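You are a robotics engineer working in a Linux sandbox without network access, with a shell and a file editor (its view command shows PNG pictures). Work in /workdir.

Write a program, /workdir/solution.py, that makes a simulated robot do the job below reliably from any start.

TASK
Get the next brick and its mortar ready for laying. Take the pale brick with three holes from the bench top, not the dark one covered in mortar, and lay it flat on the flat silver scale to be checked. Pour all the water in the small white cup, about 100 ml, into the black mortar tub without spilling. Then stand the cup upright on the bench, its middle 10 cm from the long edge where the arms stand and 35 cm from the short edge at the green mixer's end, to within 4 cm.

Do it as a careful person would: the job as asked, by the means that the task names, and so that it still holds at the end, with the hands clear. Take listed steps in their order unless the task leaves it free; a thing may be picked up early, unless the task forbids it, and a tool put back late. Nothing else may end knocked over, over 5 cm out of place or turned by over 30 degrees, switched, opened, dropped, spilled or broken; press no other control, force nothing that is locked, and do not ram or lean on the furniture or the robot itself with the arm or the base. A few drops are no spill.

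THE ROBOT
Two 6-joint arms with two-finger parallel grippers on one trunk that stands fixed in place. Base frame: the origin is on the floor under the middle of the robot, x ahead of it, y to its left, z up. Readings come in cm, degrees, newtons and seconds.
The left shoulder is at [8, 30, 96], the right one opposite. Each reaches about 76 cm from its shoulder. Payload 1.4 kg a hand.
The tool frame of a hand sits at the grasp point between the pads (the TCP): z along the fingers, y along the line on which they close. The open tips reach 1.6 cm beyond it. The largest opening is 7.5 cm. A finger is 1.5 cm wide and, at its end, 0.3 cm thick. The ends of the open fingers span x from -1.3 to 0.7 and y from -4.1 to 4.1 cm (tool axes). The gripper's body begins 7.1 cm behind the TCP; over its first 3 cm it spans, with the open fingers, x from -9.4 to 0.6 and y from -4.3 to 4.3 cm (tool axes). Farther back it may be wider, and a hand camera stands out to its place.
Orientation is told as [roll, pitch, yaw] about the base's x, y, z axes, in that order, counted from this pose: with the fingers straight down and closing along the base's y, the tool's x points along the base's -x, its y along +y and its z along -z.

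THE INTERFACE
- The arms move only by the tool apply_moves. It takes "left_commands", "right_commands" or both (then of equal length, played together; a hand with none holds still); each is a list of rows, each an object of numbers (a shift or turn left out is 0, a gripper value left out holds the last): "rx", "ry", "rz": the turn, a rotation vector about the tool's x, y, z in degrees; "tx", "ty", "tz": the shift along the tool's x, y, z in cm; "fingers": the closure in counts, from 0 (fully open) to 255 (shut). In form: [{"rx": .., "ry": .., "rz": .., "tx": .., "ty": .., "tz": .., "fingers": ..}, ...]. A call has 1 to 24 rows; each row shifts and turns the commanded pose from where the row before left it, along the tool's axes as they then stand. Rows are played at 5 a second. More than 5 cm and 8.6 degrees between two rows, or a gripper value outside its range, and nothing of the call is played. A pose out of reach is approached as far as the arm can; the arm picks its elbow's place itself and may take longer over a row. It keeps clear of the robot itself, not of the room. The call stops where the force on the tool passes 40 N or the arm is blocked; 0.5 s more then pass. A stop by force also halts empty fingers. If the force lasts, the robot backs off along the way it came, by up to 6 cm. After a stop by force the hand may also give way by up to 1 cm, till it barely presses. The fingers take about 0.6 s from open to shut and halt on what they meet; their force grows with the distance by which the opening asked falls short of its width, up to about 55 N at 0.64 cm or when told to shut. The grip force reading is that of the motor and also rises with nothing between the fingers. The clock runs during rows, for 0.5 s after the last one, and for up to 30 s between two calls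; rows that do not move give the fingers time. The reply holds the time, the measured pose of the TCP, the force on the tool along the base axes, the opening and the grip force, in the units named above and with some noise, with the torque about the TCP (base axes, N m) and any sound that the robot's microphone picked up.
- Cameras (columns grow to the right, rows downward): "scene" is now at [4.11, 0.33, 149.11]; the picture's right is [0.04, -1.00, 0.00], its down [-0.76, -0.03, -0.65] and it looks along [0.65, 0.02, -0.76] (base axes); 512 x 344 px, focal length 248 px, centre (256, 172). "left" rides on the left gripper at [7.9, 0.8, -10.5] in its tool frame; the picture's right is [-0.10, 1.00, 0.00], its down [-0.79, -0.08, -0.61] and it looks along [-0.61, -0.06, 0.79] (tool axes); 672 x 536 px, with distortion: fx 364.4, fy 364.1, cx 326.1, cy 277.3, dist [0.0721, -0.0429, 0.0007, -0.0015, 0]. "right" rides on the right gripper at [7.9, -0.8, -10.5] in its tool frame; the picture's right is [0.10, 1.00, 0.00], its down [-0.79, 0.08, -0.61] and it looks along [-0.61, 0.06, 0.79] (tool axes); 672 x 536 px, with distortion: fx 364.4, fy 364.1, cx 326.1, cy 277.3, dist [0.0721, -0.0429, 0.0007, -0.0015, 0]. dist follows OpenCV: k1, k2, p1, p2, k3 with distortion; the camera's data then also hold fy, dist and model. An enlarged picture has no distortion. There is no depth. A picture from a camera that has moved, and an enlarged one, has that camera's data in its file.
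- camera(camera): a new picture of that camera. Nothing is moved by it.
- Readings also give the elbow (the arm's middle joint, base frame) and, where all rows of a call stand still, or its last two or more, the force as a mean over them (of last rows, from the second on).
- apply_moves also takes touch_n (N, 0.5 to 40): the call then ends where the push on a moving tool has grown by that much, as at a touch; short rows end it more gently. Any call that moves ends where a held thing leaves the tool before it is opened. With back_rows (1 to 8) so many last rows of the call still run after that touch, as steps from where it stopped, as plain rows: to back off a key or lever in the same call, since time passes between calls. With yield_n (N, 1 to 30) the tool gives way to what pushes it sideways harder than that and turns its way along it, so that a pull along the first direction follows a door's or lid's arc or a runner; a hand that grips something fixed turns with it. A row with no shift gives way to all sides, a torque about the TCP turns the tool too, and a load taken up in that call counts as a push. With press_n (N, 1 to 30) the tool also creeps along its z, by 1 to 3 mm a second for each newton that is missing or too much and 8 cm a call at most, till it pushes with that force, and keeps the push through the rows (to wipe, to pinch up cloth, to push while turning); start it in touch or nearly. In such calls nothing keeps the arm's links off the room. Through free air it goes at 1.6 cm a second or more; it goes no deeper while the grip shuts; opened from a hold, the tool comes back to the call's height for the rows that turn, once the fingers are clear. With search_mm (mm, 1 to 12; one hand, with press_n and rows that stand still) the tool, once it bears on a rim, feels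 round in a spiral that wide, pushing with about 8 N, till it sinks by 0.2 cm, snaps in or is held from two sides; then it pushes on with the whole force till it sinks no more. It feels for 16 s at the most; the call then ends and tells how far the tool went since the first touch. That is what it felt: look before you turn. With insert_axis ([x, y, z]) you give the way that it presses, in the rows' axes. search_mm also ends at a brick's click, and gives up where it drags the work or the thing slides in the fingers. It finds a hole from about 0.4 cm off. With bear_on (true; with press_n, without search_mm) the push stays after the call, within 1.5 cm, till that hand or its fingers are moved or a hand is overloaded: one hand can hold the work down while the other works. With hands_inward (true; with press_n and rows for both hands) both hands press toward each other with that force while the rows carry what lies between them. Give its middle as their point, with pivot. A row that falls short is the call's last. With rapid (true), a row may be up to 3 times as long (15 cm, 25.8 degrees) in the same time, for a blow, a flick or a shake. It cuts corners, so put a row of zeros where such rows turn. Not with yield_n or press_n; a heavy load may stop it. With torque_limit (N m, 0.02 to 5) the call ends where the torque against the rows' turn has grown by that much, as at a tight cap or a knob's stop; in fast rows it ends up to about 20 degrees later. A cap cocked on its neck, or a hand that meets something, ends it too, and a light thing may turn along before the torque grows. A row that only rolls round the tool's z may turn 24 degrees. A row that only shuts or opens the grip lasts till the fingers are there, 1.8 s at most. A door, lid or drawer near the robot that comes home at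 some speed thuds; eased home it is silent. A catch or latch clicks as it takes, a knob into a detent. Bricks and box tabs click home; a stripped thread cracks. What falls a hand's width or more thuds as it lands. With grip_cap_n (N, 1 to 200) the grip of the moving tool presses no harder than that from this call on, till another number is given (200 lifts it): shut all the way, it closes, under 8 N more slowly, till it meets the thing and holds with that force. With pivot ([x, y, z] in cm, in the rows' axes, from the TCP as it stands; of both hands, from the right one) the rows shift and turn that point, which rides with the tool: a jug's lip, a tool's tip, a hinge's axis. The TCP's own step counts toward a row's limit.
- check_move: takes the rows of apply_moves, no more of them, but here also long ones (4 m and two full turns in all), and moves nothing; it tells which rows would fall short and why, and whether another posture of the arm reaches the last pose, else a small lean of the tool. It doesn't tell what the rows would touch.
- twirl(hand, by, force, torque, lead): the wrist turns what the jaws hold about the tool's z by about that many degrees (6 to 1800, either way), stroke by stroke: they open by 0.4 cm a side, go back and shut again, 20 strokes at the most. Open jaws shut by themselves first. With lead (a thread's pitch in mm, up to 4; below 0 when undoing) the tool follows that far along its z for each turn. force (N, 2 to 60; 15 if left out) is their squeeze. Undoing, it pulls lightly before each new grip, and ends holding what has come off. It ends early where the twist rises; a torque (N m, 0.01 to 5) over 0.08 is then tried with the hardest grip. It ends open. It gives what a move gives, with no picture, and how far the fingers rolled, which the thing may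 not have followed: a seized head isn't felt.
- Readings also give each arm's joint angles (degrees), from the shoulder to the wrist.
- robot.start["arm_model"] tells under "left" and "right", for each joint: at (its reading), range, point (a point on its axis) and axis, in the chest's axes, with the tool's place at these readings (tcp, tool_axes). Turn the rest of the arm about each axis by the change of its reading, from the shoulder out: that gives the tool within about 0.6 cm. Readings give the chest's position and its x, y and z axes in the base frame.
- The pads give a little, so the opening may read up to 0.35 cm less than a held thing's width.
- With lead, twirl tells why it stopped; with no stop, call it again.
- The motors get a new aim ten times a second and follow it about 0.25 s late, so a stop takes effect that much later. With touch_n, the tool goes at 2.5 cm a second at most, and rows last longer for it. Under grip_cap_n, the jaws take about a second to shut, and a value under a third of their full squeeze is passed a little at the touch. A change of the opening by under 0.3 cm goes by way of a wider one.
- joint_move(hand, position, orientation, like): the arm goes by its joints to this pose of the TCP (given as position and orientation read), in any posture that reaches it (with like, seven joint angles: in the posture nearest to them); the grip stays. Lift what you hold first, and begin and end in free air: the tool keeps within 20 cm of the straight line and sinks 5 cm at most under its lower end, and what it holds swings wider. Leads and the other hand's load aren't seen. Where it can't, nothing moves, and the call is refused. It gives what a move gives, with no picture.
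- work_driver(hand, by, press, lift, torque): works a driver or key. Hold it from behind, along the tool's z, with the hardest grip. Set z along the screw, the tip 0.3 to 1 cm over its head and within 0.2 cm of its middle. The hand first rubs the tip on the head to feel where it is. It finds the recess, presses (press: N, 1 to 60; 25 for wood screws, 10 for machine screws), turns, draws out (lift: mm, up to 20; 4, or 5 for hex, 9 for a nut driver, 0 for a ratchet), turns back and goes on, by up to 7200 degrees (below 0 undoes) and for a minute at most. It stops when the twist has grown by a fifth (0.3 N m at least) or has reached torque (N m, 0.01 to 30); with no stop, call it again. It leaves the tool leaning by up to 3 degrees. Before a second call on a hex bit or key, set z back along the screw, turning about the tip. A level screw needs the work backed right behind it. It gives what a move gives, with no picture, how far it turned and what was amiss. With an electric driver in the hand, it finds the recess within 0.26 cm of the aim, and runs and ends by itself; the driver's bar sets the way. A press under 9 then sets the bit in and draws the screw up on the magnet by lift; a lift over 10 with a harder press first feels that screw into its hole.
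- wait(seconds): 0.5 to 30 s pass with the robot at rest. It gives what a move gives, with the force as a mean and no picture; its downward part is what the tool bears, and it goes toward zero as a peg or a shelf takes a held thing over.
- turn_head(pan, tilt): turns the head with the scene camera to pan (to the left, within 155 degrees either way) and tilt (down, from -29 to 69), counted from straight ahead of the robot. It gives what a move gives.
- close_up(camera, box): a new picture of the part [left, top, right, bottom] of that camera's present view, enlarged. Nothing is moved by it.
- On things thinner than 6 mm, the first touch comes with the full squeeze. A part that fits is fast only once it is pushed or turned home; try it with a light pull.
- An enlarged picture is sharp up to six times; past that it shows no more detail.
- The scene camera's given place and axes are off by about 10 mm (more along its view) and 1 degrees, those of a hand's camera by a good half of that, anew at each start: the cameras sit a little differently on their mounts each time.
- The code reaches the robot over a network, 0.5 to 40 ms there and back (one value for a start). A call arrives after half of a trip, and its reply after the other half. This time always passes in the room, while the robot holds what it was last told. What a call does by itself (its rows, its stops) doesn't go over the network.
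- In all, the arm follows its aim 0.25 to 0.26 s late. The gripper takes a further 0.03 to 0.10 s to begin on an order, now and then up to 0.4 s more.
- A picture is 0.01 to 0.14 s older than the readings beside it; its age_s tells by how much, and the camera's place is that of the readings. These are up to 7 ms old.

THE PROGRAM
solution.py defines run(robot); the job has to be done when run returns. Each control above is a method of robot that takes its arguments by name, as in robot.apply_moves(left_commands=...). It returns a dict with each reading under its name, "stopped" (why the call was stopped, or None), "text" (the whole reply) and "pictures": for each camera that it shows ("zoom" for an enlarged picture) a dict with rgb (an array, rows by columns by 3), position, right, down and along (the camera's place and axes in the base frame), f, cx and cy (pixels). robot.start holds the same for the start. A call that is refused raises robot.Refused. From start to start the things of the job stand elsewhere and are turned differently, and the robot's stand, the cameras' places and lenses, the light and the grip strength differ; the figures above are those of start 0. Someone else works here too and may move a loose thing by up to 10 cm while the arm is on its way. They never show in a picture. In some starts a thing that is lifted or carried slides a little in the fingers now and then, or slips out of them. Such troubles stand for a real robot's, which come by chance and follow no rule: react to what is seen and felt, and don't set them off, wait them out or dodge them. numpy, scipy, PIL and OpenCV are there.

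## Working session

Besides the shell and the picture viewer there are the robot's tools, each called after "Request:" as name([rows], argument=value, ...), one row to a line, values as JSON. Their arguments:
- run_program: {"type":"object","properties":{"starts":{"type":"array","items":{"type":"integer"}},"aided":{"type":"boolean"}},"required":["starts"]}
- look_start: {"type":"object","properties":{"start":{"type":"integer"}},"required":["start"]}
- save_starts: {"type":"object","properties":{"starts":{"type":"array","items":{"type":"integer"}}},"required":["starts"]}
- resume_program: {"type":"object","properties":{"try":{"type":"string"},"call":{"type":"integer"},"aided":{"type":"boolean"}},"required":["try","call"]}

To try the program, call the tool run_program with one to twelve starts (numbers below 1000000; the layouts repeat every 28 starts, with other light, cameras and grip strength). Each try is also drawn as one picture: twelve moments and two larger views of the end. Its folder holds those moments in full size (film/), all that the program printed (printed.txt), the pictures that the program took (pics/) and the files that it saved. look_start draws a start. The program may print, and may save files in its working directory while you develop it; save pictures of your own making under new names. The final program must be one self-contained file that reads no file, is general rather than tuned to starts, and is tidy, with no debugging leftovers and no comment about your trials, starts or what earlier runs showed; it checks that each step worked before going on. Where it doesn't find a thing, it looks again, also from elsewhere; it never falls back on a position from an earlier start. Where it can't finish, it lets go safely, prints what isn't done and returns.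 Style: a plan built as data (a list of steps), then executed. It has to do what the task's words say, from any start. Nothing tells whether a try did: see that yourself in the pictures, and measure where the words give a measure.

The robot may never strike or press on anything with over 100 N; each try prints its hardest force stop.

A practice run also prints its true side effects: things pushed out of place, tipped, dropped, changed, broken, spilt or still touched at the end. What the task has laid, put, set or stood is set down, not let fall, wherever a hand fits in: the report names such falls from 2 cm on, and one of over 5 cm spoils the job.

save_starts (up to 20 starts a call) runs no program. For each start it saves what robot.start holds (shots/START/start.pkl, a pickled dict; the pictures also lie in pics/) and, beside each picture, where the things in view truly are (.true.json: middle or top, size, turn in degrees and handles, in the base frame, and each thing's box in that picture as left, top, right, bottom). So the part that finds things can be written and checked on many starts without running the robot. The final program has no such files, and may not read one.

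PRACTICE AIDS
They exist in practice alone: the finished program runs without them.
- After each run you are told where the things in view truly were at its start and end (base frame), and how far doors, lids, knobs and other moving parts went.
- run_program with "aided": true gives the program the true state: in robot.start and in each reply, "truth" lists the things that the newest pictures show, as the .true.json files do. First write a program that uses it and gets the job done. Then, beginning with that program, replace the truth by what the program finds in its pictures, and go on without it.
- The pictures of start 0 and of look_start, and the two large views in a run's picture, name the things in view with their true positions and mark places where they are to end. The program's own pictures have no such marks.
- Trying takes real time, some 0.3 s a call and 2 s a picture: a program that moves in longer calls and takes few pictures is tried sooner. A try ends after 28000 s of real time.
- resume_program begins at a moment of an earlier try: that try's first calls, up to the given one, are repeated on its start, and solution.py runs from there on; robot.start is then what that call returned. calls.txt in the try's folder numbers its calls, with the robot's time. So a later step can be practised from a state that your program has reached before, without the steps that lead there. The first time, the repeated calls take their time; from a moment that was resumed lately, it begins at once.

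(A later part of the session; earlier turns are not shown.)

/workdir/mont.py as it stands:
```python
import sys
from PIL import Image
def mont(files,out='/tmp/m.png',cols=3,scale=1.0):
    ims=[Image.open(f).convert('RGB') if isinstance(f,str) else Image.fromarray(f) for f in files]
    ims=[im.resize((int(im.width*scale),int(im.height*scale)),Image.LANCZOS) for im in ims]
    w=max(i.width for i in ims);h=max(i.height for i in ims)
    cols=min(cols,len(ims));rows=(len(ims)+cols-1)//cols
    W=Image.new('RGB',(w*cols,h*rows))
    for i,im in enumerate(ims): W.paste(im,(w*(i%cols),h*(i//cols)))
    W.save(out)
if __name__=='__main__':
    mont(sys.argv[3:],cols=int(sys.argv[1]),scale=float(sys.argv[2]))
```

View /tmp/m.png

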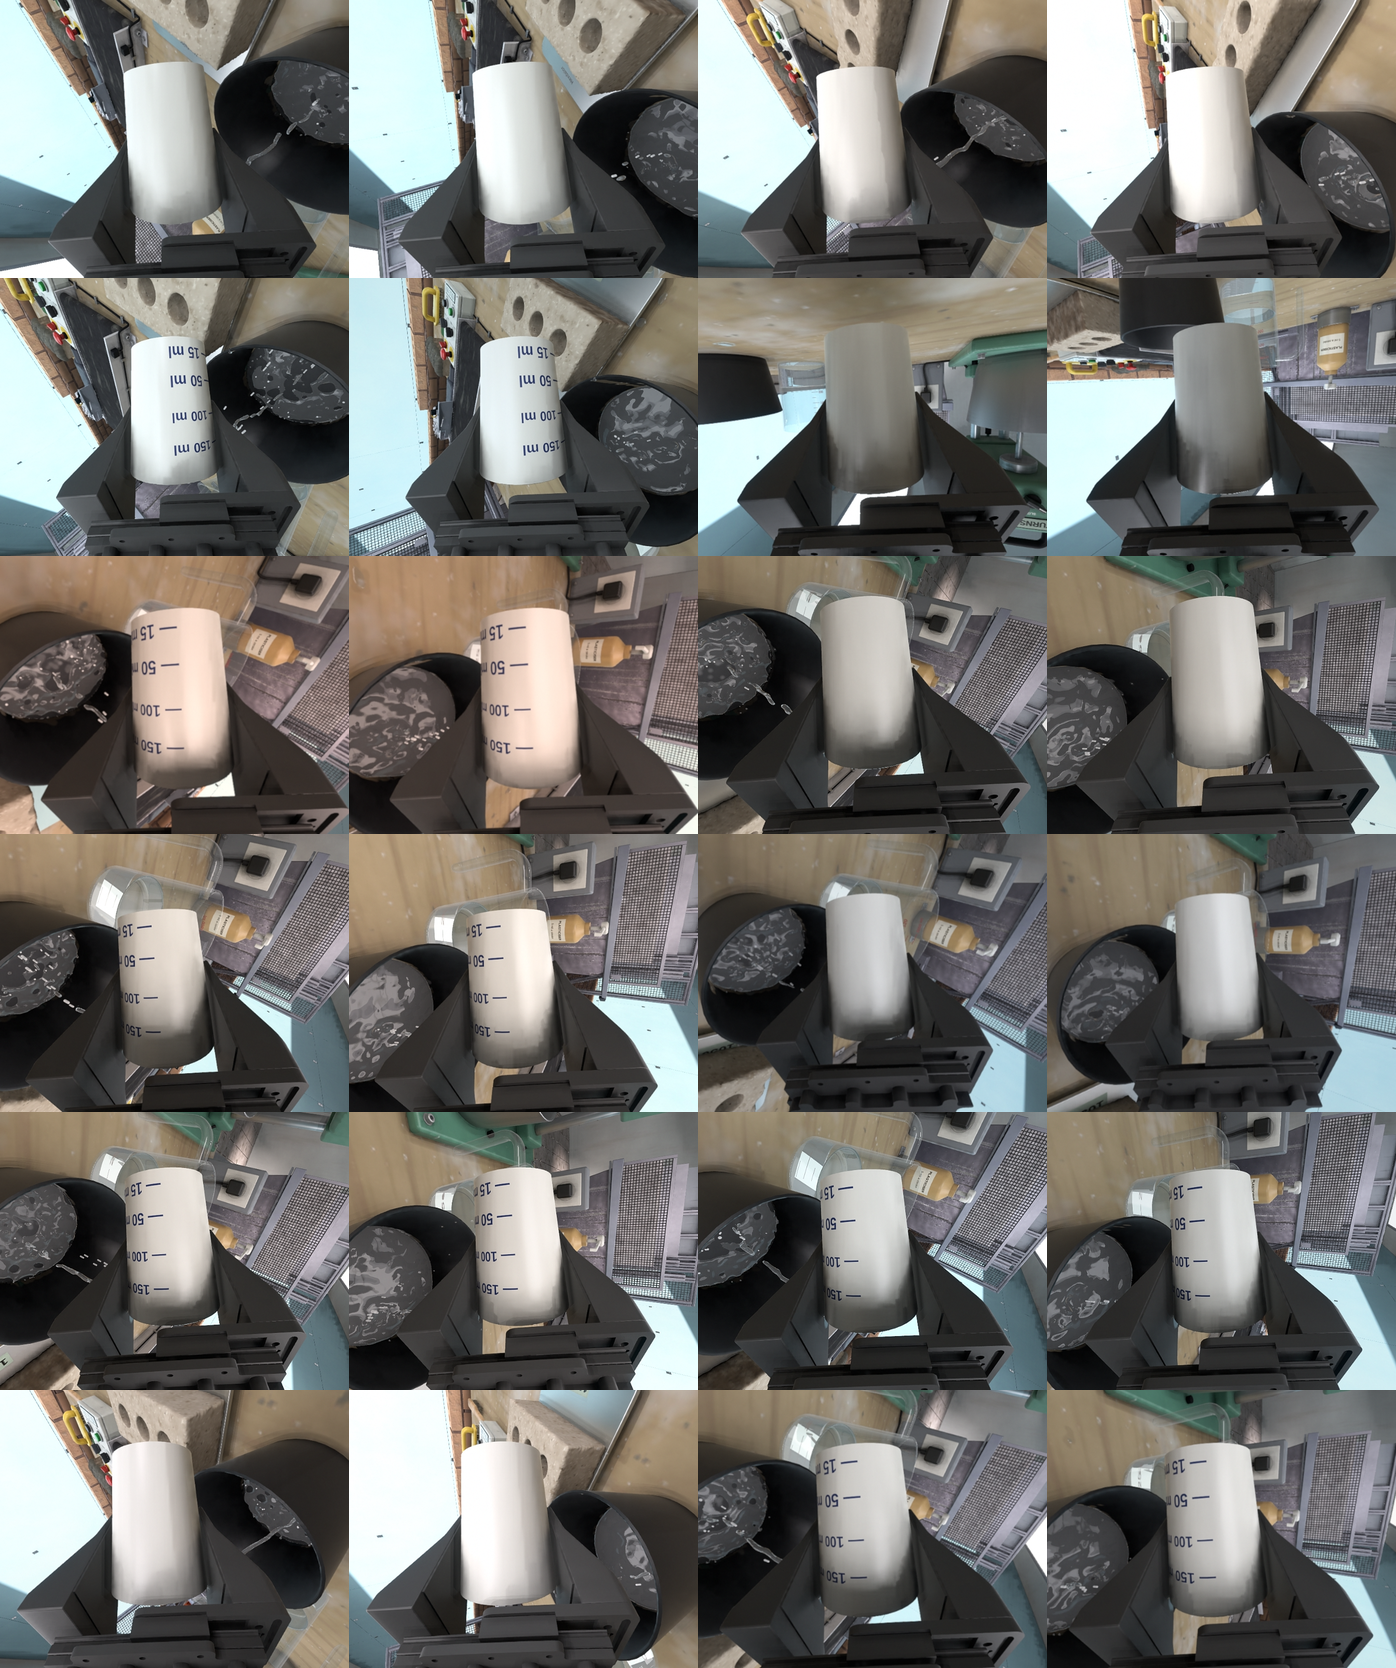

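```bash
cd /workdir && ls runs/057_start575/pics/*.png | xargs -n1 basename | tr '\n' ' '; echo; ls runs/057_start578/pics/*.png | xargs -n1 basename | tr '\n' ' '; echo; ls runs/057_start577/pics/*.png | xargs -n1 basename | tr '\n' ' '; echo; cut -c1-170 runs/057_start573/calls.txt | sed -n 36,100p
```

```text
000_left.png 000_right.png 000_scene.png 010_zoom.png 011_zoom.png 013_zoom.png 016_zoom.png 018_zoom.png 021_zoom.png 023_zoom.png 024_zoom.png 027_zoom.png 028_zoom.png 029_zoom.png 030_zoom.png 031_zoom.png 032_zoom.png 035_right.png 037_right.png 043_zoom.png 044_zoom.png 047_right.png 050_right.png 055_right.png 057_right.png 060_right.png 061_zoom.png 062_zoom.png 064_right.png 067_right.png 069_right.png 071_right.png 074_right.png 075_zoom.png 077_right.png 079_right.png 092_zoom.png 093_zoom.png 094_zoom.png 095_zoom.png 098_right.png 100_right.png 102_right.png 105_right.png 109_right.png 112_right.png 114_right.png 116_right.png 117_zoom.png 120_right.png 122_right.png 125_right.png 127_right.png 128_zoom.png 131_right.png 132_zoom.png 134_right.png 137_right.png 139_right.png 143_right.png 145_right.png 147_right.png 150_right.png 166_zoom.png 167_zoom.png 169_left.png 174_zoom.png 175_zoom.png 176_zoom.png 178_left.png 180_left.png 182_left.png 185_left.png 187_left.png 191_left.png 193_left.png 196_left.png 198_left.png 199_zoom.png 201_left.png 203_left.png 205_left.png 208_left.png 223_zoom.png 224_zoom.png 225_zoom.png 
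000_left.png 000_right.png 000_scene.png 010_zoom.png 011_zoom.png 012_zoom.png 015_zoom.png 018_zoom.png 020_zoom.png 023_zoom.png 024_zoom.png 026_zoom.png 027_zoom.png 028_zoom.png 030_zoom.png 031_zoom.png 032_zoom.png 035_right.png 037_right.png 042_right.png 045_right.png 047_right.png 048_zoom.png 049_zoom.png 052_right.png 054_right.png 056_right.png 059_right.png 060_zoom.png 062_right.png 064_right.png 077_zoom.png 078_zoom.png 079_zoom.png 080_zoom.png 083_left.png 085_left.png 088_left.png 090_left.png 092_left.png 095_left.png 099_left.png 102_left.png 104_left.png 107_left.png 109_left.png 110_left.png 112_left.png 115_left.png 117_left.png 133_zoom.png 134_zoom.png 136_left.png 139_left.png 141_left.png 143_left.png 148_left.png 150_left.png 152_left.png 155_left.png 156_zoom.png 158_left.png 160_left.png 162_left.png 165_left.png 166_zoom.png 168_left.png 169_zoom.png 171_left.png 174_left.png 176_left.png 180_left.png 182_left.png 184_left.png 186_left.png 188_left.png 204_zoom.png 205_zoom.png 206_zoom.png 
000_left.png 000_right.png 000_scene.png 010_zoom.png 011_zoom.png 014_zoom.png 016_zoom.png 019_zoom.png 021_zoom.png 022_zoom.png 025_zoom.png 026_zoom.png 027_zoom.png 028_zoom.png 029_zoom.png 030_zoom.png 033_right.png 035_right.png 042_zoom.png 043_zoom.png 046_right.png 048_right.png 053_right.png 056_right.png 058_right.png 059_zoom.png 060_zoom.png 063_right.png 065_right.png 067_right.png 070_right.png 072_right.png 073_zoom.png 075_right.png 078_right.png 089_zoom.png 090_zoom.png 091_zoom.png 093_zoom.png 095_left.png 098_left.png 100_left.png 105_left.png 107_left.png 110_left.png 112_left.png 113_zoom.png 115_left.png 118_left.png 120_left.png 121_zoom.png 123_left.png 124_zoom.png 127_left.png 130_left.png 132_left.png 136_left.png 138_left.png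 140_left.png 142_left.png 145_left.png 158_zoom.png 159_zoom.png 160_zoom.png 
36 55.7 s camera
37 59.7 s apply_moves
38 60.7 s wait
39 61.4 s joint_move
40 63.1 s apply_moves
41 65.1 s apply_moves
42 67.6 s apply_moves
43 68.3 s joint_move
44 68.3 s close_up
45 69.2 s close_up
46 73.9 s apply_moves
47 73.9 s camera
48 78.2 s apply_moves
49 78.2 s camera
50 81.1 s apply_moves
51 83.2 s apply_moves
52 85.5 s apply_moves
53 86.3 s joint_move
54 86.3 s close_up
55 87.2 s close_up
56 92.0 s apply_moves
57 92.0 s camera
58 96.4 s apply_moves
59 96.4 s camera
60 98.6 s apply_moves
61 100.1 s apply_moves
62 101.5 s apply_moves
63 101.5 s camera
64 108.8 s apply_moves
65 110.3 s apply_moves
66 112.7 s apply_moves
67 114.7 s apply_moves
68 117.3 s apply_moves
69 118.0 s joint_move
70 118.0 s close_up
71 118.1 s close_up
72 122.5 s apply_moves
73 122.5 s camera
74 126.7 s apply_moves
75 126.7 s camera
76 128.9 s apply_moves
77 130.5 s apply_moves
78 131.8 s apply_moves
79 131.8 s camera
80 134.4 s apply_moves
81 134.4 s camera
82 138.2 s apply_moves
83 138.2 s camera
84 139.9 s apply_moves
85 139.9 s camera
86 140.1 s close_up
87 140.2 s close_up
88 143.2 s apply_moves
89 143.2 s camera
90 145.5 s apply_moves
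91 145.5 s camera
92 147.8 s apply_moves
93 147.9 s camera
94 149.6 s apply_moves
95 149.6 s camera
96 149.8 s close_up
97 151.2 s apply_moves
98 151.2 s camera
99 152.7 s apply_moves
100 152.7 s camera
```

```bash
cd /workdir && P=runs/057_start; python3 mont.py 4 0.5 ${P}573/pics/{035_right,043_right,045_right,059_right,061_right,074_right,079_right,101_right}.png ${P}575/pics/{035_right,037_right,137_right,139_right,167_zoom,169_left,176_zoom,178_left}.png ${P}577/pics/{033_right,035_right}.png ${P}578/pics/{099_left,107_left}.png
```

```text
(no output)
```

View /tmp/m.png

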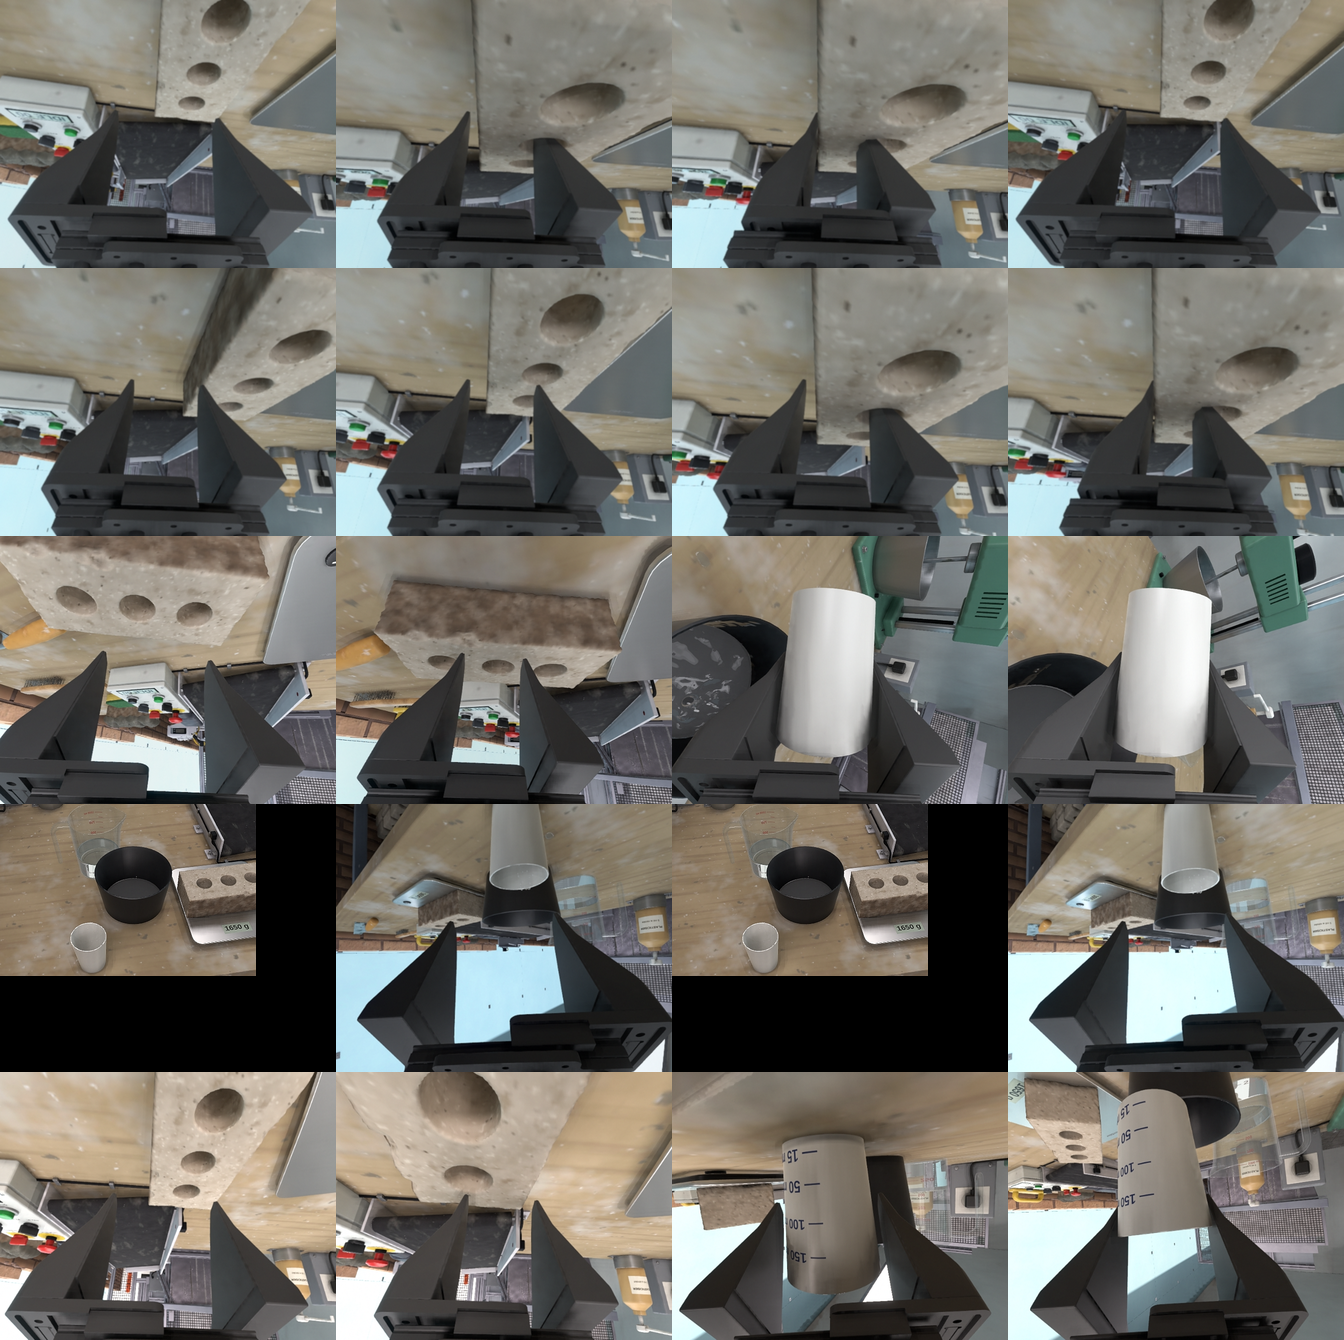

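```bash
cd /workdir && cat src/e_job.py
```

```text
# ------------------------------------------------------------------------ keeping track of things

# yaws: the turns to try; step: of the search; sure: the least agreement that counts as seen
Kind = namedtuple("Kind", "shape yaws step sure")
KINDS = {"tub": Kind(tub_outline, [0], 1.0, 0.62),
         "scale": Kind(scale_outline, range(0, 360, 6), 1.0, 0.62),
         "brick": Kind(brick_outline, range(0, 180, 10), 0.7, 0.66),
         "cup": Kind(cup_outline, [0], 0.6, 0.66),
         "corner": Kind(corner_outline, range(-12, 13, 3), 1.0, 0.76)}


class Eyes:
    """Finds the things with the three cameras; `things` holds their poses as last seen."""

    def __init__(self, robot, arms):
        self.robot, self.head = robot, Head(robot, arms)
        self.things, self.mounts, self.misses = {}, {}, {}

    def spot(self, view, name, middle, reach):
        """The best match for a thing that stands within reach of a point, with its agreement."""
        kind = KINDS[name]
        guesses = [level_pose((*middle[:2], BENCH_HEIGHT), yaw) for yaw in kind.yaws]
        slack = (2, 2, 0 if name == "corner" else 1.5, 0, 0, 10 if len(guesses) > 1 else 0)
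        return view.find(kind.shape, guesses, (reach, reach, 0), kind.step, slack)

    def spot_leaning_brick(self, view, middle, reach):
        """Like `spot`, for a brick that may lie askew, such as on the scale's edge."""
        guesses = [level_pose((*middle[:2], BENCH_HEIGHT + 1), yaw) @ pose(axes=turn((roll, pitch, 0)))
                   for yaw, roll, pitch in product(KINDS["brick"].yaws, (0, -9, 9, -18, 18), (0, -6, 6))]
        frame, _ = view.find(brick_outline, guesses, (reach, reach, 0), 0.9, (2, 2, 1, 9, 9, 10))
        return view.fit(brick_outline, frame, (1, 1, 1, 9, 9, 3), 0.5)

    def sweep(self, names):
        """Search the bench for these things; returns the best view of each."""
        best = {}
        for angles, ys in (((-10, 50), (15, -15, -45)), ((-35, 48), (-30, -60, -85)), ((25, 48), (0, 30, 55))):
            for y in ys:
                unsure = [name for name in names if best.get(name, [0])[0] < KINDS[name].sure + 0.12]
                if not unsure:
                    break
                middle = (52, y, BENCH_HEIGHT + 3)
                view = self.head.look(middle, 22, angles)
                for name in unsure:
                    frame, score = self.spot(view, name, middle, 21)
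                    if score > max(KINDS[name].sure, best.get(name, [0])[0]):
                        best[name], self.things[name] = (score, view), frame
            if len(best) == len(names):
                return {name: best[name][1] for name in names}
        raise Setback("cannot see the " + " or the ".join(name for name in names if name not in best))

    def survey(self):
        """Find all things, and from several views of them how the scene camera sits."""
        views = self.sweep(["tub", "scale", "brick", "cup"])
        sightings = [(view, KINDS[name].shape, self.things[name]) for name, view in views.items()]
        middle = np.mean([place(self.things[name]) for name in views], axis=0) + Z * 3
        for angles in ((-35, 66), (-30, 34), (22, 66), (25, 40)):
            view = self.head.look(middle, 24, angles)
            for name in views:
                kind = KINDS[name]
                frame, score = view.find(kind.shape, [self.things[name]], (5, 5, 0), kind.step,
                                         (2, 2, 1.5, 1, 1, 3))
                if score > kind.sure:
                    sightings.append((view, kind.shape, frame))
        if self.head.calibrate(sightings) > 1:
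            raise Setback("the views of the bench do not agree")
        corner = self.find_corner()
        self.locate(*views)
        self.things["corner"] = corner

    def find_corner(self):
        for angles, y in (((25, 40), 55), ((45, 45), 75), ((15, 60), 35)):
            view = self.head.look((46, y, BENCH_HEIGHT), 30, angles)
            frame, score = self.spot(view, "corner", (38, y + 5), 26)
            if score > KINDS["corner"].sure:
                return frame
        raise Setback("cannot see the bench's corner")

    def glance(self, name):
        """Look for a thing where it was, then near there; if it is seen, note where it is."""
        kind, old = KINDS[name], self.things[name]
        view = self.head.look(place(old) + Z * 3, 20)
        if name == "scale":
            view.hide_body(brick_points(self.things["brick"]))
        if name == "tub":
            view.hide_body(cup_points(self.things["cup"]))
        outline = place(old, view.outline(kind.shape, old))
        frame, score = old, view.agreement(view.grain(1.2), outline, least=0.15)
        if score < 0.8:
            frame, score = self.spot(view, name, place(old), 13)
            if name == "brick" and (score < 0.75 or self.over_scale_edge(frame)):
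                leaning = self.spot_leaning_brick(view, place(old), 13)
                frame, score = leaning if leaning[1] > score else (frame, score)
        if score > kind.sure:
            self.things[name] = self.settled(view, name, frame)
        return score > kind.sure

    def settled(self, view, name, frame):
        """The pose at the height of what the thing rests on, which one picture tells poorly."""
        kind, height, ray = KINDS[name], BENCH_HEIGHT, place(frame) - place(view.camera)
        if name == "brick" and tilt_of(frame) > 2.5 and self.over_scale_edge(frame):
            return shifted(frame, ray * (height - brick_points(frame)[:, 2].min()) / ray[2])
        if name == "brick" and beside(place(frame), self.things["scale"], SCALE) < 0:
            height += SCALE[2]
        frame = level_pose(place(frame) + ray * (height - frame[2, 3]) / ray[2], heading(frame[:, 0]))
        return view.fit(kind.shape, frame, (1, 1, 0, 0, 0, 3 if len(kind.yaws) > 1 else 0), 0.4)[0]

    def over_scale_edge(self, brick):
        """Whether a brick here might lie askew, partly on the scale and partly on the bench."""
        scale = self.things["scale"]
        return beside(brick_points(brick), scale, SCALE).min() < 1.5 and beside(place(brick), scale, SCALE) > -1.5

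    def locate(self, *names):
        for name in names:
            if not self.glance(name):
                self.sweep([name])
                self.glance(name)

    def hand_view(self, arm):
        """A picture from the hand; the first also shows, by the open fingers, how its camera sits."""
        view = View(self.robot.camera(camera=arm.side)["pictures"][arm.side])
        if arm not in self.mounts:
            frame, score = view.find(fingers_outline, [arm.reading], (2, 2, 2), 0.25, [0.6] * 3 + [0.5] * 3)
            if score < 0.55:
                raise Setback(f"the {arm.side} camera does not see its fingers")
            self.mounts[arm] = inverse(frame) @ view.camera
        view.camera = arm.pose @ self.mounts[arm]
        for side in (-1, 1):
            view.hide_body(place(arm.pose, np.vstack(finger_edges(side, arm.gap))))
        return view

    def sight(self, view, name, guesses, reach, step, skew):
        """A thing as a hand's camera sees it near one of the guesses, or None."""
        spin = name == "brick"
        seen, score = view.find(KINDS[name].shape, guesses, reach, step, (1, 1, 1, skew, skew, skew * spin))
        if score < KINDS[name].sure - 0.1:
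            return None
        return seen if spin else seen @ level_pose(Z * 0, heading((inverse(seen) @ guesses[0])[:, 1]) - 90)

    def meet(self, arm, name, frame):
        """See from the hand that a thing is still in its place, and by it where the hand truly is.

        A large miss counts as the arm's own error only if it comes again after the head has looked anew.
        """
        view = self.hand_view(arm)
        skews = sorted(grid(around(8, 4), around(8, 4), around(4 * (name == "brick"), 4)), key=length)
        seen = self.sight(view, name, [frame @ pose(axes=turn(skew)) for skew in skews],
                          (4.8, 4.8, 3.2), 0.8, 4)
        if seen is not None:
            if name == "brick":
                rivals = [view.fit(brick_outline, seen @ pose(X * HOLE_PITCH * holes), [1] * 6, 0.3)
                          for holes in range(-2, 3)]
                seen = max(rivals, key=lambda found: found[1])[0]
            miss, earlier = place(seen) - place(frame), self.misses.pop(arm, 0)
            if length(miss) < 2.6 or length(miss - earlier) < 1.2:
                return arm.align(seen, frame, name == "brick") @ seen
            self.misses[arm] = miss
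        raise Setback(f"the {name} is not where the hand expects it")

    def track(self, arm, name, frame):
        """A picture from the hand that is closing in on a thing, and the thing's pose in it."""
        view = self.hand_view(arm)
        seen = self.sight(view, name, [frame], (1.5, 1.5, 1.5), 0.3, 0.7)
        if seen is None:
            raise Setback(f"the {name} is no longer before the hand")
        correction = arm.align(seen, frame, name == "brick")
        view.camera = correction @ view.camera
        return view, correction @ seen


# ------------------------------------------------------------------ taking and putting things

class Hold:
    """One hand's dealing with one thing, from reaching for it to letting it go."""

    def __init__(self, eyes, arm, grip, origin):
        self.eyes, self.arm, self.grip, self.origin = eyes, arm, grip, origin
        self.first_view = None

    @property
    def firm(self):
        return abs(self.arm.gap - self.grip.width) < 0.8

    @property
    def frame(self):
        return self.arm.pose @ inverse(self.grip.tool)

    def tool_for(self, frame):
        return within_reach(self.arm, self.grip, frame) @ self.grip.tool

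    def take(self):
        arm, grip = self.arm, self.grip
        arm.swing(lookout(self.origin, grip), speed=20, gap=OPEN)
        self.origin = self.eyes.meet(arm, grip.name, self.origin)
        for distance in (6.5, 2.8) if grip.name == "cup" else (3.2,):
            self.home_in(distance)
        self.enter()
        arm.fingers(0, 7, grip_cap_n=grip.force)
        self.steady(self.lift())
        if self.grip.tool[2, 3] - grip.tool[2, 3] > grip.slack:
            raise Setback(f"the {grip.name} has slid too far in the fingers")

    def lift(self):
        """Bring the thing level and to its carrying height; returns the pose that it should have."""
        self.regard()
        spot = aloft(self.frame, self.grip)
        self.arm.load = load_of(self.grip)
        self.arm.slide(self.tool_for(spot), speed=6)
        self.regard()
        return spot

    def home_in(self, distance):
        """Bring the hand, by what its camera sees, to that distance before its grip."""
        arm, grip = self.arm, self.grip
        arm.slide(backed_off(self.origin, grip, distance), speed=8, gap=grip.entry)
        for _ in range(4):
            _, self.origin = self.eyes.track(arm, grip.name, self.origin)
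            miss = place(inverse(backed_off(self.origin, grip, distance)) @ arm.pose)
            if abs(miss[1]) < 0.2 and length(np.cross(miss, grip.way_out)) < 0.35:
                break
            arm.nudge(backed_off(self.origin, grip, distance))

    def enter(self):
        """Bring the open fingers the rest of the way, and see that they have got there."""
        arm, grip = self.arm, self.grip
        for distances in ((1.4, 0.3, -0.2), (-0.2,), (-0.2,)):
            for distance in distances:
                arm.nudge(backed_off(self.origin, grip, distance))
            self.first_view, self.origin = self.eyes.track(arm, grip.name, self.origin)
            if length(place(inverse(self.origin @ grip.tool) @ arm.pose)) < 0.8:
                return
        raise Setback(f"the fingers did not get to their place on the {grip.name}")

    def regard(self):
        """See that the thing is in the hand, and how it sits there now."""
        arm, grip = self.arm, self.grip
        if not self.firm:
            raise Setback(f"the {grip.name} is not in the hand")
        view = self.eyes.hand_view(arm)
        seen = self.find_cup(view) if grip.name == "cup" else self.find_brick(view)
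        if seen is not None:
            self.grip = grip._replace(tool=inverse(seen) @ arm.pose)
        self.eyes.things[grip.name] = self.frame

    def pivoted(self, reach, step):
        """The thing's poses had it turned between the fingers, the smallest turns first."""
        return [self.arm.pose @ pose(axes=turn(Y * angle)) @ inverse(self.grip.tool)
                for angle in sorted(around(reach, step), key=abs)]

    def find_cup(self, view):
        return self.eyes.sight(view, "cup", self.pivoted(33, 3), (1.5, 0.25, 2.5), 0.25, 3)

    def find_brick(self, view):
        best, most = None, 11
        for sunk, guess in product((0, 1), self.pivoted(21, 7)):
            seen, count = view.follow_brick(shifted(guess, Z * -sunk), self.first_view, self.origin)
            if count > most:
                best, most = seen, count
            if most >= 30:
                break
        return best

    def steady(self, frame):
        """Make up for sag and for sliding in the fingers until the thing has this pose."""
        for tolerance in (1, 1, 1.5, 2):
            miss = inverse(within_reach(self.arm, self.grip, frame)) @ self.frame
            if max(abs(miss[2, 3]) / 0.7, length(miss[:2, 3]) / 1.0, tilt_of(miss) / 3) < tolerance:
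                return
            self.arm.nudge(self.tool_for(frame), spin=20)
            self.regard()
        raise Setback(f"the {self.grip.name} does not follow the arm")

    def carry(self, frame, stretch=7.0):
        """Bring the thing to a pose, and look at it after each stretch of the way."""
        start = aloft(self.frame, self.grip)
        way = inverse(start) @ frame
        count = int(max(length(place(way)) / stretch, length(turn_vector(way)) / 40)) + 1
        for share in np.linspace(0, 1, count + 1)[1:]:
            self.arm.nudge(self.tool_for(between(start, frame, share)), speed=8, spin=20)
            self.regard()
            self.steady(between(start, frame, share))

    def put(self, spot):
        self.carry(aloft(spot, self.grip))
        self.carry(shifted(spot, Z * 1.7), stretch=15)
        self.lower(spot[2, 3])
        self.release()

    def lower(self, height):
        """Sink until the thing rests on something, which is expected at this height."""
        stalls = 0
        for _ in range(40):
            before = self.arm.pose
            self.arm.nudge(shifted(before, Z * -0.5))
            stalls = stalls + 1 if before[2, 3] - self.arm.pose[2, 3] < 0.25 else 0
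            if stalls >= (1 if self.frame[2, 3] < height + 1 else 6):
                return

    def release(self):
        """Let the arm go slack, so that nothing springs, then open and draw the hand away."""
        arm, grip = self.arm, self.grip
        arm.load = NO_LOAD
        if self.firm:
            for _ in range(2):
                arm.slide(arm.pose, speed=6)
            self.eyes.things[grip.name] = self.frame
        if arm.gap < grip.entry - 0.5:
            arm.fingers(grip.entry)
        if arm.pose[2, 3] < BENCH_HEIGHT + 11:
            arm.nudge(arm.pose @ pose(grip.way_out * 6), speed=6)
        rest(arm)


def rest(arm):
    """Draw the hand up and in, then swing it out to the side."""
    tool = arm.pose
    if length(place(tool) - place(arm.rest_pose())) > 4:
        out = (place(tool) - arm.root) * (1, 1, 0)
        point = arm.root + out * min(1, 42 / length(out))
        point[2] = max(tool[2, 3], BENCH_HEIGHT + 14)
        lean = np.clip(180 - tilt_of(tool), 8 + 1.2 * (length(out[:2]) - 24), 42)
        arm.slide(hand_pose(point, heading(out), lean), speed=18)
        arm.swing(arm.rest_pose(), speed=22, spin=40, gap=OPEN)
        arm.jump(arm.rest_pose())


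# ----------------------------------------------------------------------------------- the job

class Job:
    """The steps of the work, and the checks that tell whether each is done."""

    def __init__(self, robot):
        self.arms = [Arm(robot, "left"), Arm(robot, "right")]
        self.eyes = Eyes(robot, self.arms)
        self.things = self.eyes.things
        self.troubles = (Setback, robot.Refused, ValueError, cv2.error)
        self.hold, self.poured = None, False

    def take(self, arm, grip, frame):
        self.hold = Hold(self.eyes, arm, grip, frame)
        self.hold.take()

    def put(self, spot):
        self.hold.put(spot)
        self.hold = None

    def let_go(self):
        """Set down what is held, where it came from unless it can lie here, and take the hands away."""
        hold, self.hold = self.hold, None
        for _ in range(3):
            if hold and hold.firm and (hold.grip.name == "cup" or self.eyes.over_scale_edge(hold.frame)):
                with suppress(*self.troubles):
                    hold.lift()
                    hold.put(level_pose(place(hold.origin), heading(hold.origin[:, 0])))
        if hold and hold.firm:
            with suppress(*self.troubles):
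                hold.lower(BENCH_HEIGHT)
        if hold:
            with suppress(*self.troubles):
                hold.release()
        for arm in self.arms:
            with suppress(*self.troubles):
                rest(arm)

    def survey(self):
        for arm in self.arms:
            rest(arm)
        self.eyes.survey()

    def bench_is_known(self):
        return "corner" in self.things

    def lay_brick(self):
        plan = plan_brick(self.things, self.arms, brick_places(self.things))
        if plan is None:
            return self.drag_brick()
        arm, grip, _ = plan
        self.take(arm, grip, self.things["brick"])
        self.eyes.glance("tub")
        for _ in range(3):
            self.eyes.locate("scale")
            scale = self.things["scale"]
            _, spot = best_brick_place(self.things, arm, self.hold.grip, brick_places(self.things))
            if spot is None:
                break
            self.hold.carry(aloft(spot, grip))
            if not self.eyes.glance("scale"):
                self.hold.carry(aloft(self.hold.origin, grip))
            elif length(place(self.things["scale"]) - place(scale)) < 1.5:
                return self.put(spot)
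        raise Setback("the brick cannot be brought over the scale as it is held")

    def drag_brick(self):
        plan = plan_drag(self.things, self.arms)
        if plan is None:
            raise Setback("no arm can get the brick from where it lies")
        arm, grip, spot = plan
        self.take(arm, grip, self.things["brick"])
        arm.nudge(spot @ self.hold.grip.tool, speed=5)
        self.hold.release()
        self.hold = None

    def brick_is_laid(self):
        self.eyes.locate("brick", "scale")
        brick, scale = self.things["brick"], self.things["scale"]
        return (beside(place(brick), scale, SCALE) < -4.5
                and beside(place(scale, BUTTON), brick, BRICK) > BUTTON_RADIUS)

    def fetch_cup(self, planner):
        """Get the cup into a hand for which the planner finds a way; returns that way."""
        for _ in range(4):
            hold = self.hold
            way = planner(self.things, hold.arm, hold.grip) if hold else None
            if way is not None:
                return way
            able = [arm for arm in self.arms if planner(self.things, arm, CUP_GRIP) is not None]
            if not able:
                break
            if hold:
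                spot = plan_handover(self.things, hold.arm, hold.grip, able[0])
                if spot is None:
                    break
                self.put(spot)
            self.take_cup(able + self.arms)
        raise Setback("no arm can bring the cup there")

    def take_cup(self, arms):
        self.eyes.locate("cup", "tub")
        for arm in arms:
            frame = cup_side(self.things, arm, CUP_GRIP, place(self.things["cup"]))
            if frame is not None:
                self.take(arm, CUP_GRIP, frame)
                self.eyes.glance("tub")
                return
        raise Setback("no hand can get at the cup")

    def pour(self):
        way = self.fetch_cup(plan_pour)
        hold, tub, planned = self.hold, self.things["tub"], self.hold.grip

        def tip(start, end, spin):
            hold.arm.trace(lambda share: hold.tool_for(pouring_pose(tub, way, start + share * (end - start))),
                           speed=8, spin=spin)

        hold.carry(pouring_pose(tub, way, 0), stretch=10)
        for start, end in DRY_STAGES:
            tip(start, end, 12)
            hold.regard()
            seen = self.tub_under_cup()
            change = inverse(planned.tool) @ hold.grip.tool
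            slid = length(place(change)) > 1 or length(turn_vector(change)) > 6
            if slid or seen is None or length(place(seen)[:2] - place(tub)[:2]) > 1.5:
                return tip(end, 0, 15)
            hold.steady(pouring_pose(tub, way, end))
        for start, end in WET_STAGES:
            tip(start, end, 8)
            hold.regard()
        hold.arm.fingers(0, 8)
        self.poured = tilt_of(hold.frame) > 98
        tip(112, 0, 30)
        hold.regard()

    def tub_under_cup(self):
        """The tub as the head sees it, or else as the hand with the cup does; or None."""
        if self.eyes.glance("tub"):
            return self.things["tub"]
        view = self.eyes.hand_view(self.hold.arm)
        view.hide_body(cup_points(self.hold.frame))
        return self.eyes.sight(view, "tub", [self.things["tub"]], (1.2, 1.2, 1.2), 0.3, 1.5)

    def cup_is_empty(self):
        return self.poured

    def stand_cup(self):
        self.put(self.fetch_cup(plan_stand))

    def cup_is_placed(self):
        if self.hold:
            return False
        self.eyes.locate("cup")
        return length(place(self.things["cup"]) - place(self.things["corner"], CUP_PLACE)) < 3.3


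Step = namedtuple("Step", "title act done")
PLAN = [
    Step("find the things on the bench", Job.survey, Job.bench_is_known),
    Step("lay the pale brick flat on the scale", Job.lay_brick, Job.brick_is_laid),
    Step("pour the cup's water into the mortar tub", Job.pour, Job.cup_is_empty),
    Step("stand the cup upright at its place", Job.stand_cup, Job.cup_is_placed),
    Step("see that the brick still lies on the scale", Job.lay_brick, Job.brick_is_laid),
]
ATTEMPTS = 8


def perform(job, step):
    """Work at a step until its check holds; tells whether it does."""
    for attempts_left in range(ATTEMPTS, -1, -1):
        try:
            if step.done(job):
                return True
            if attempts_left:
                step.act(job)
        except job.troubles as trouble:
            print(f"{step.title}: {trouble}")
            job.let_go()
    return False


def run(robot):
    job = Job(robot)
    for number, step in enumerate(PLAN):
        if not perform(job, step):
            job.let_go()
            print("Not done: " + "; ".join(left.title for left in PLAN[number:]))
            return
    print("All done.")
```

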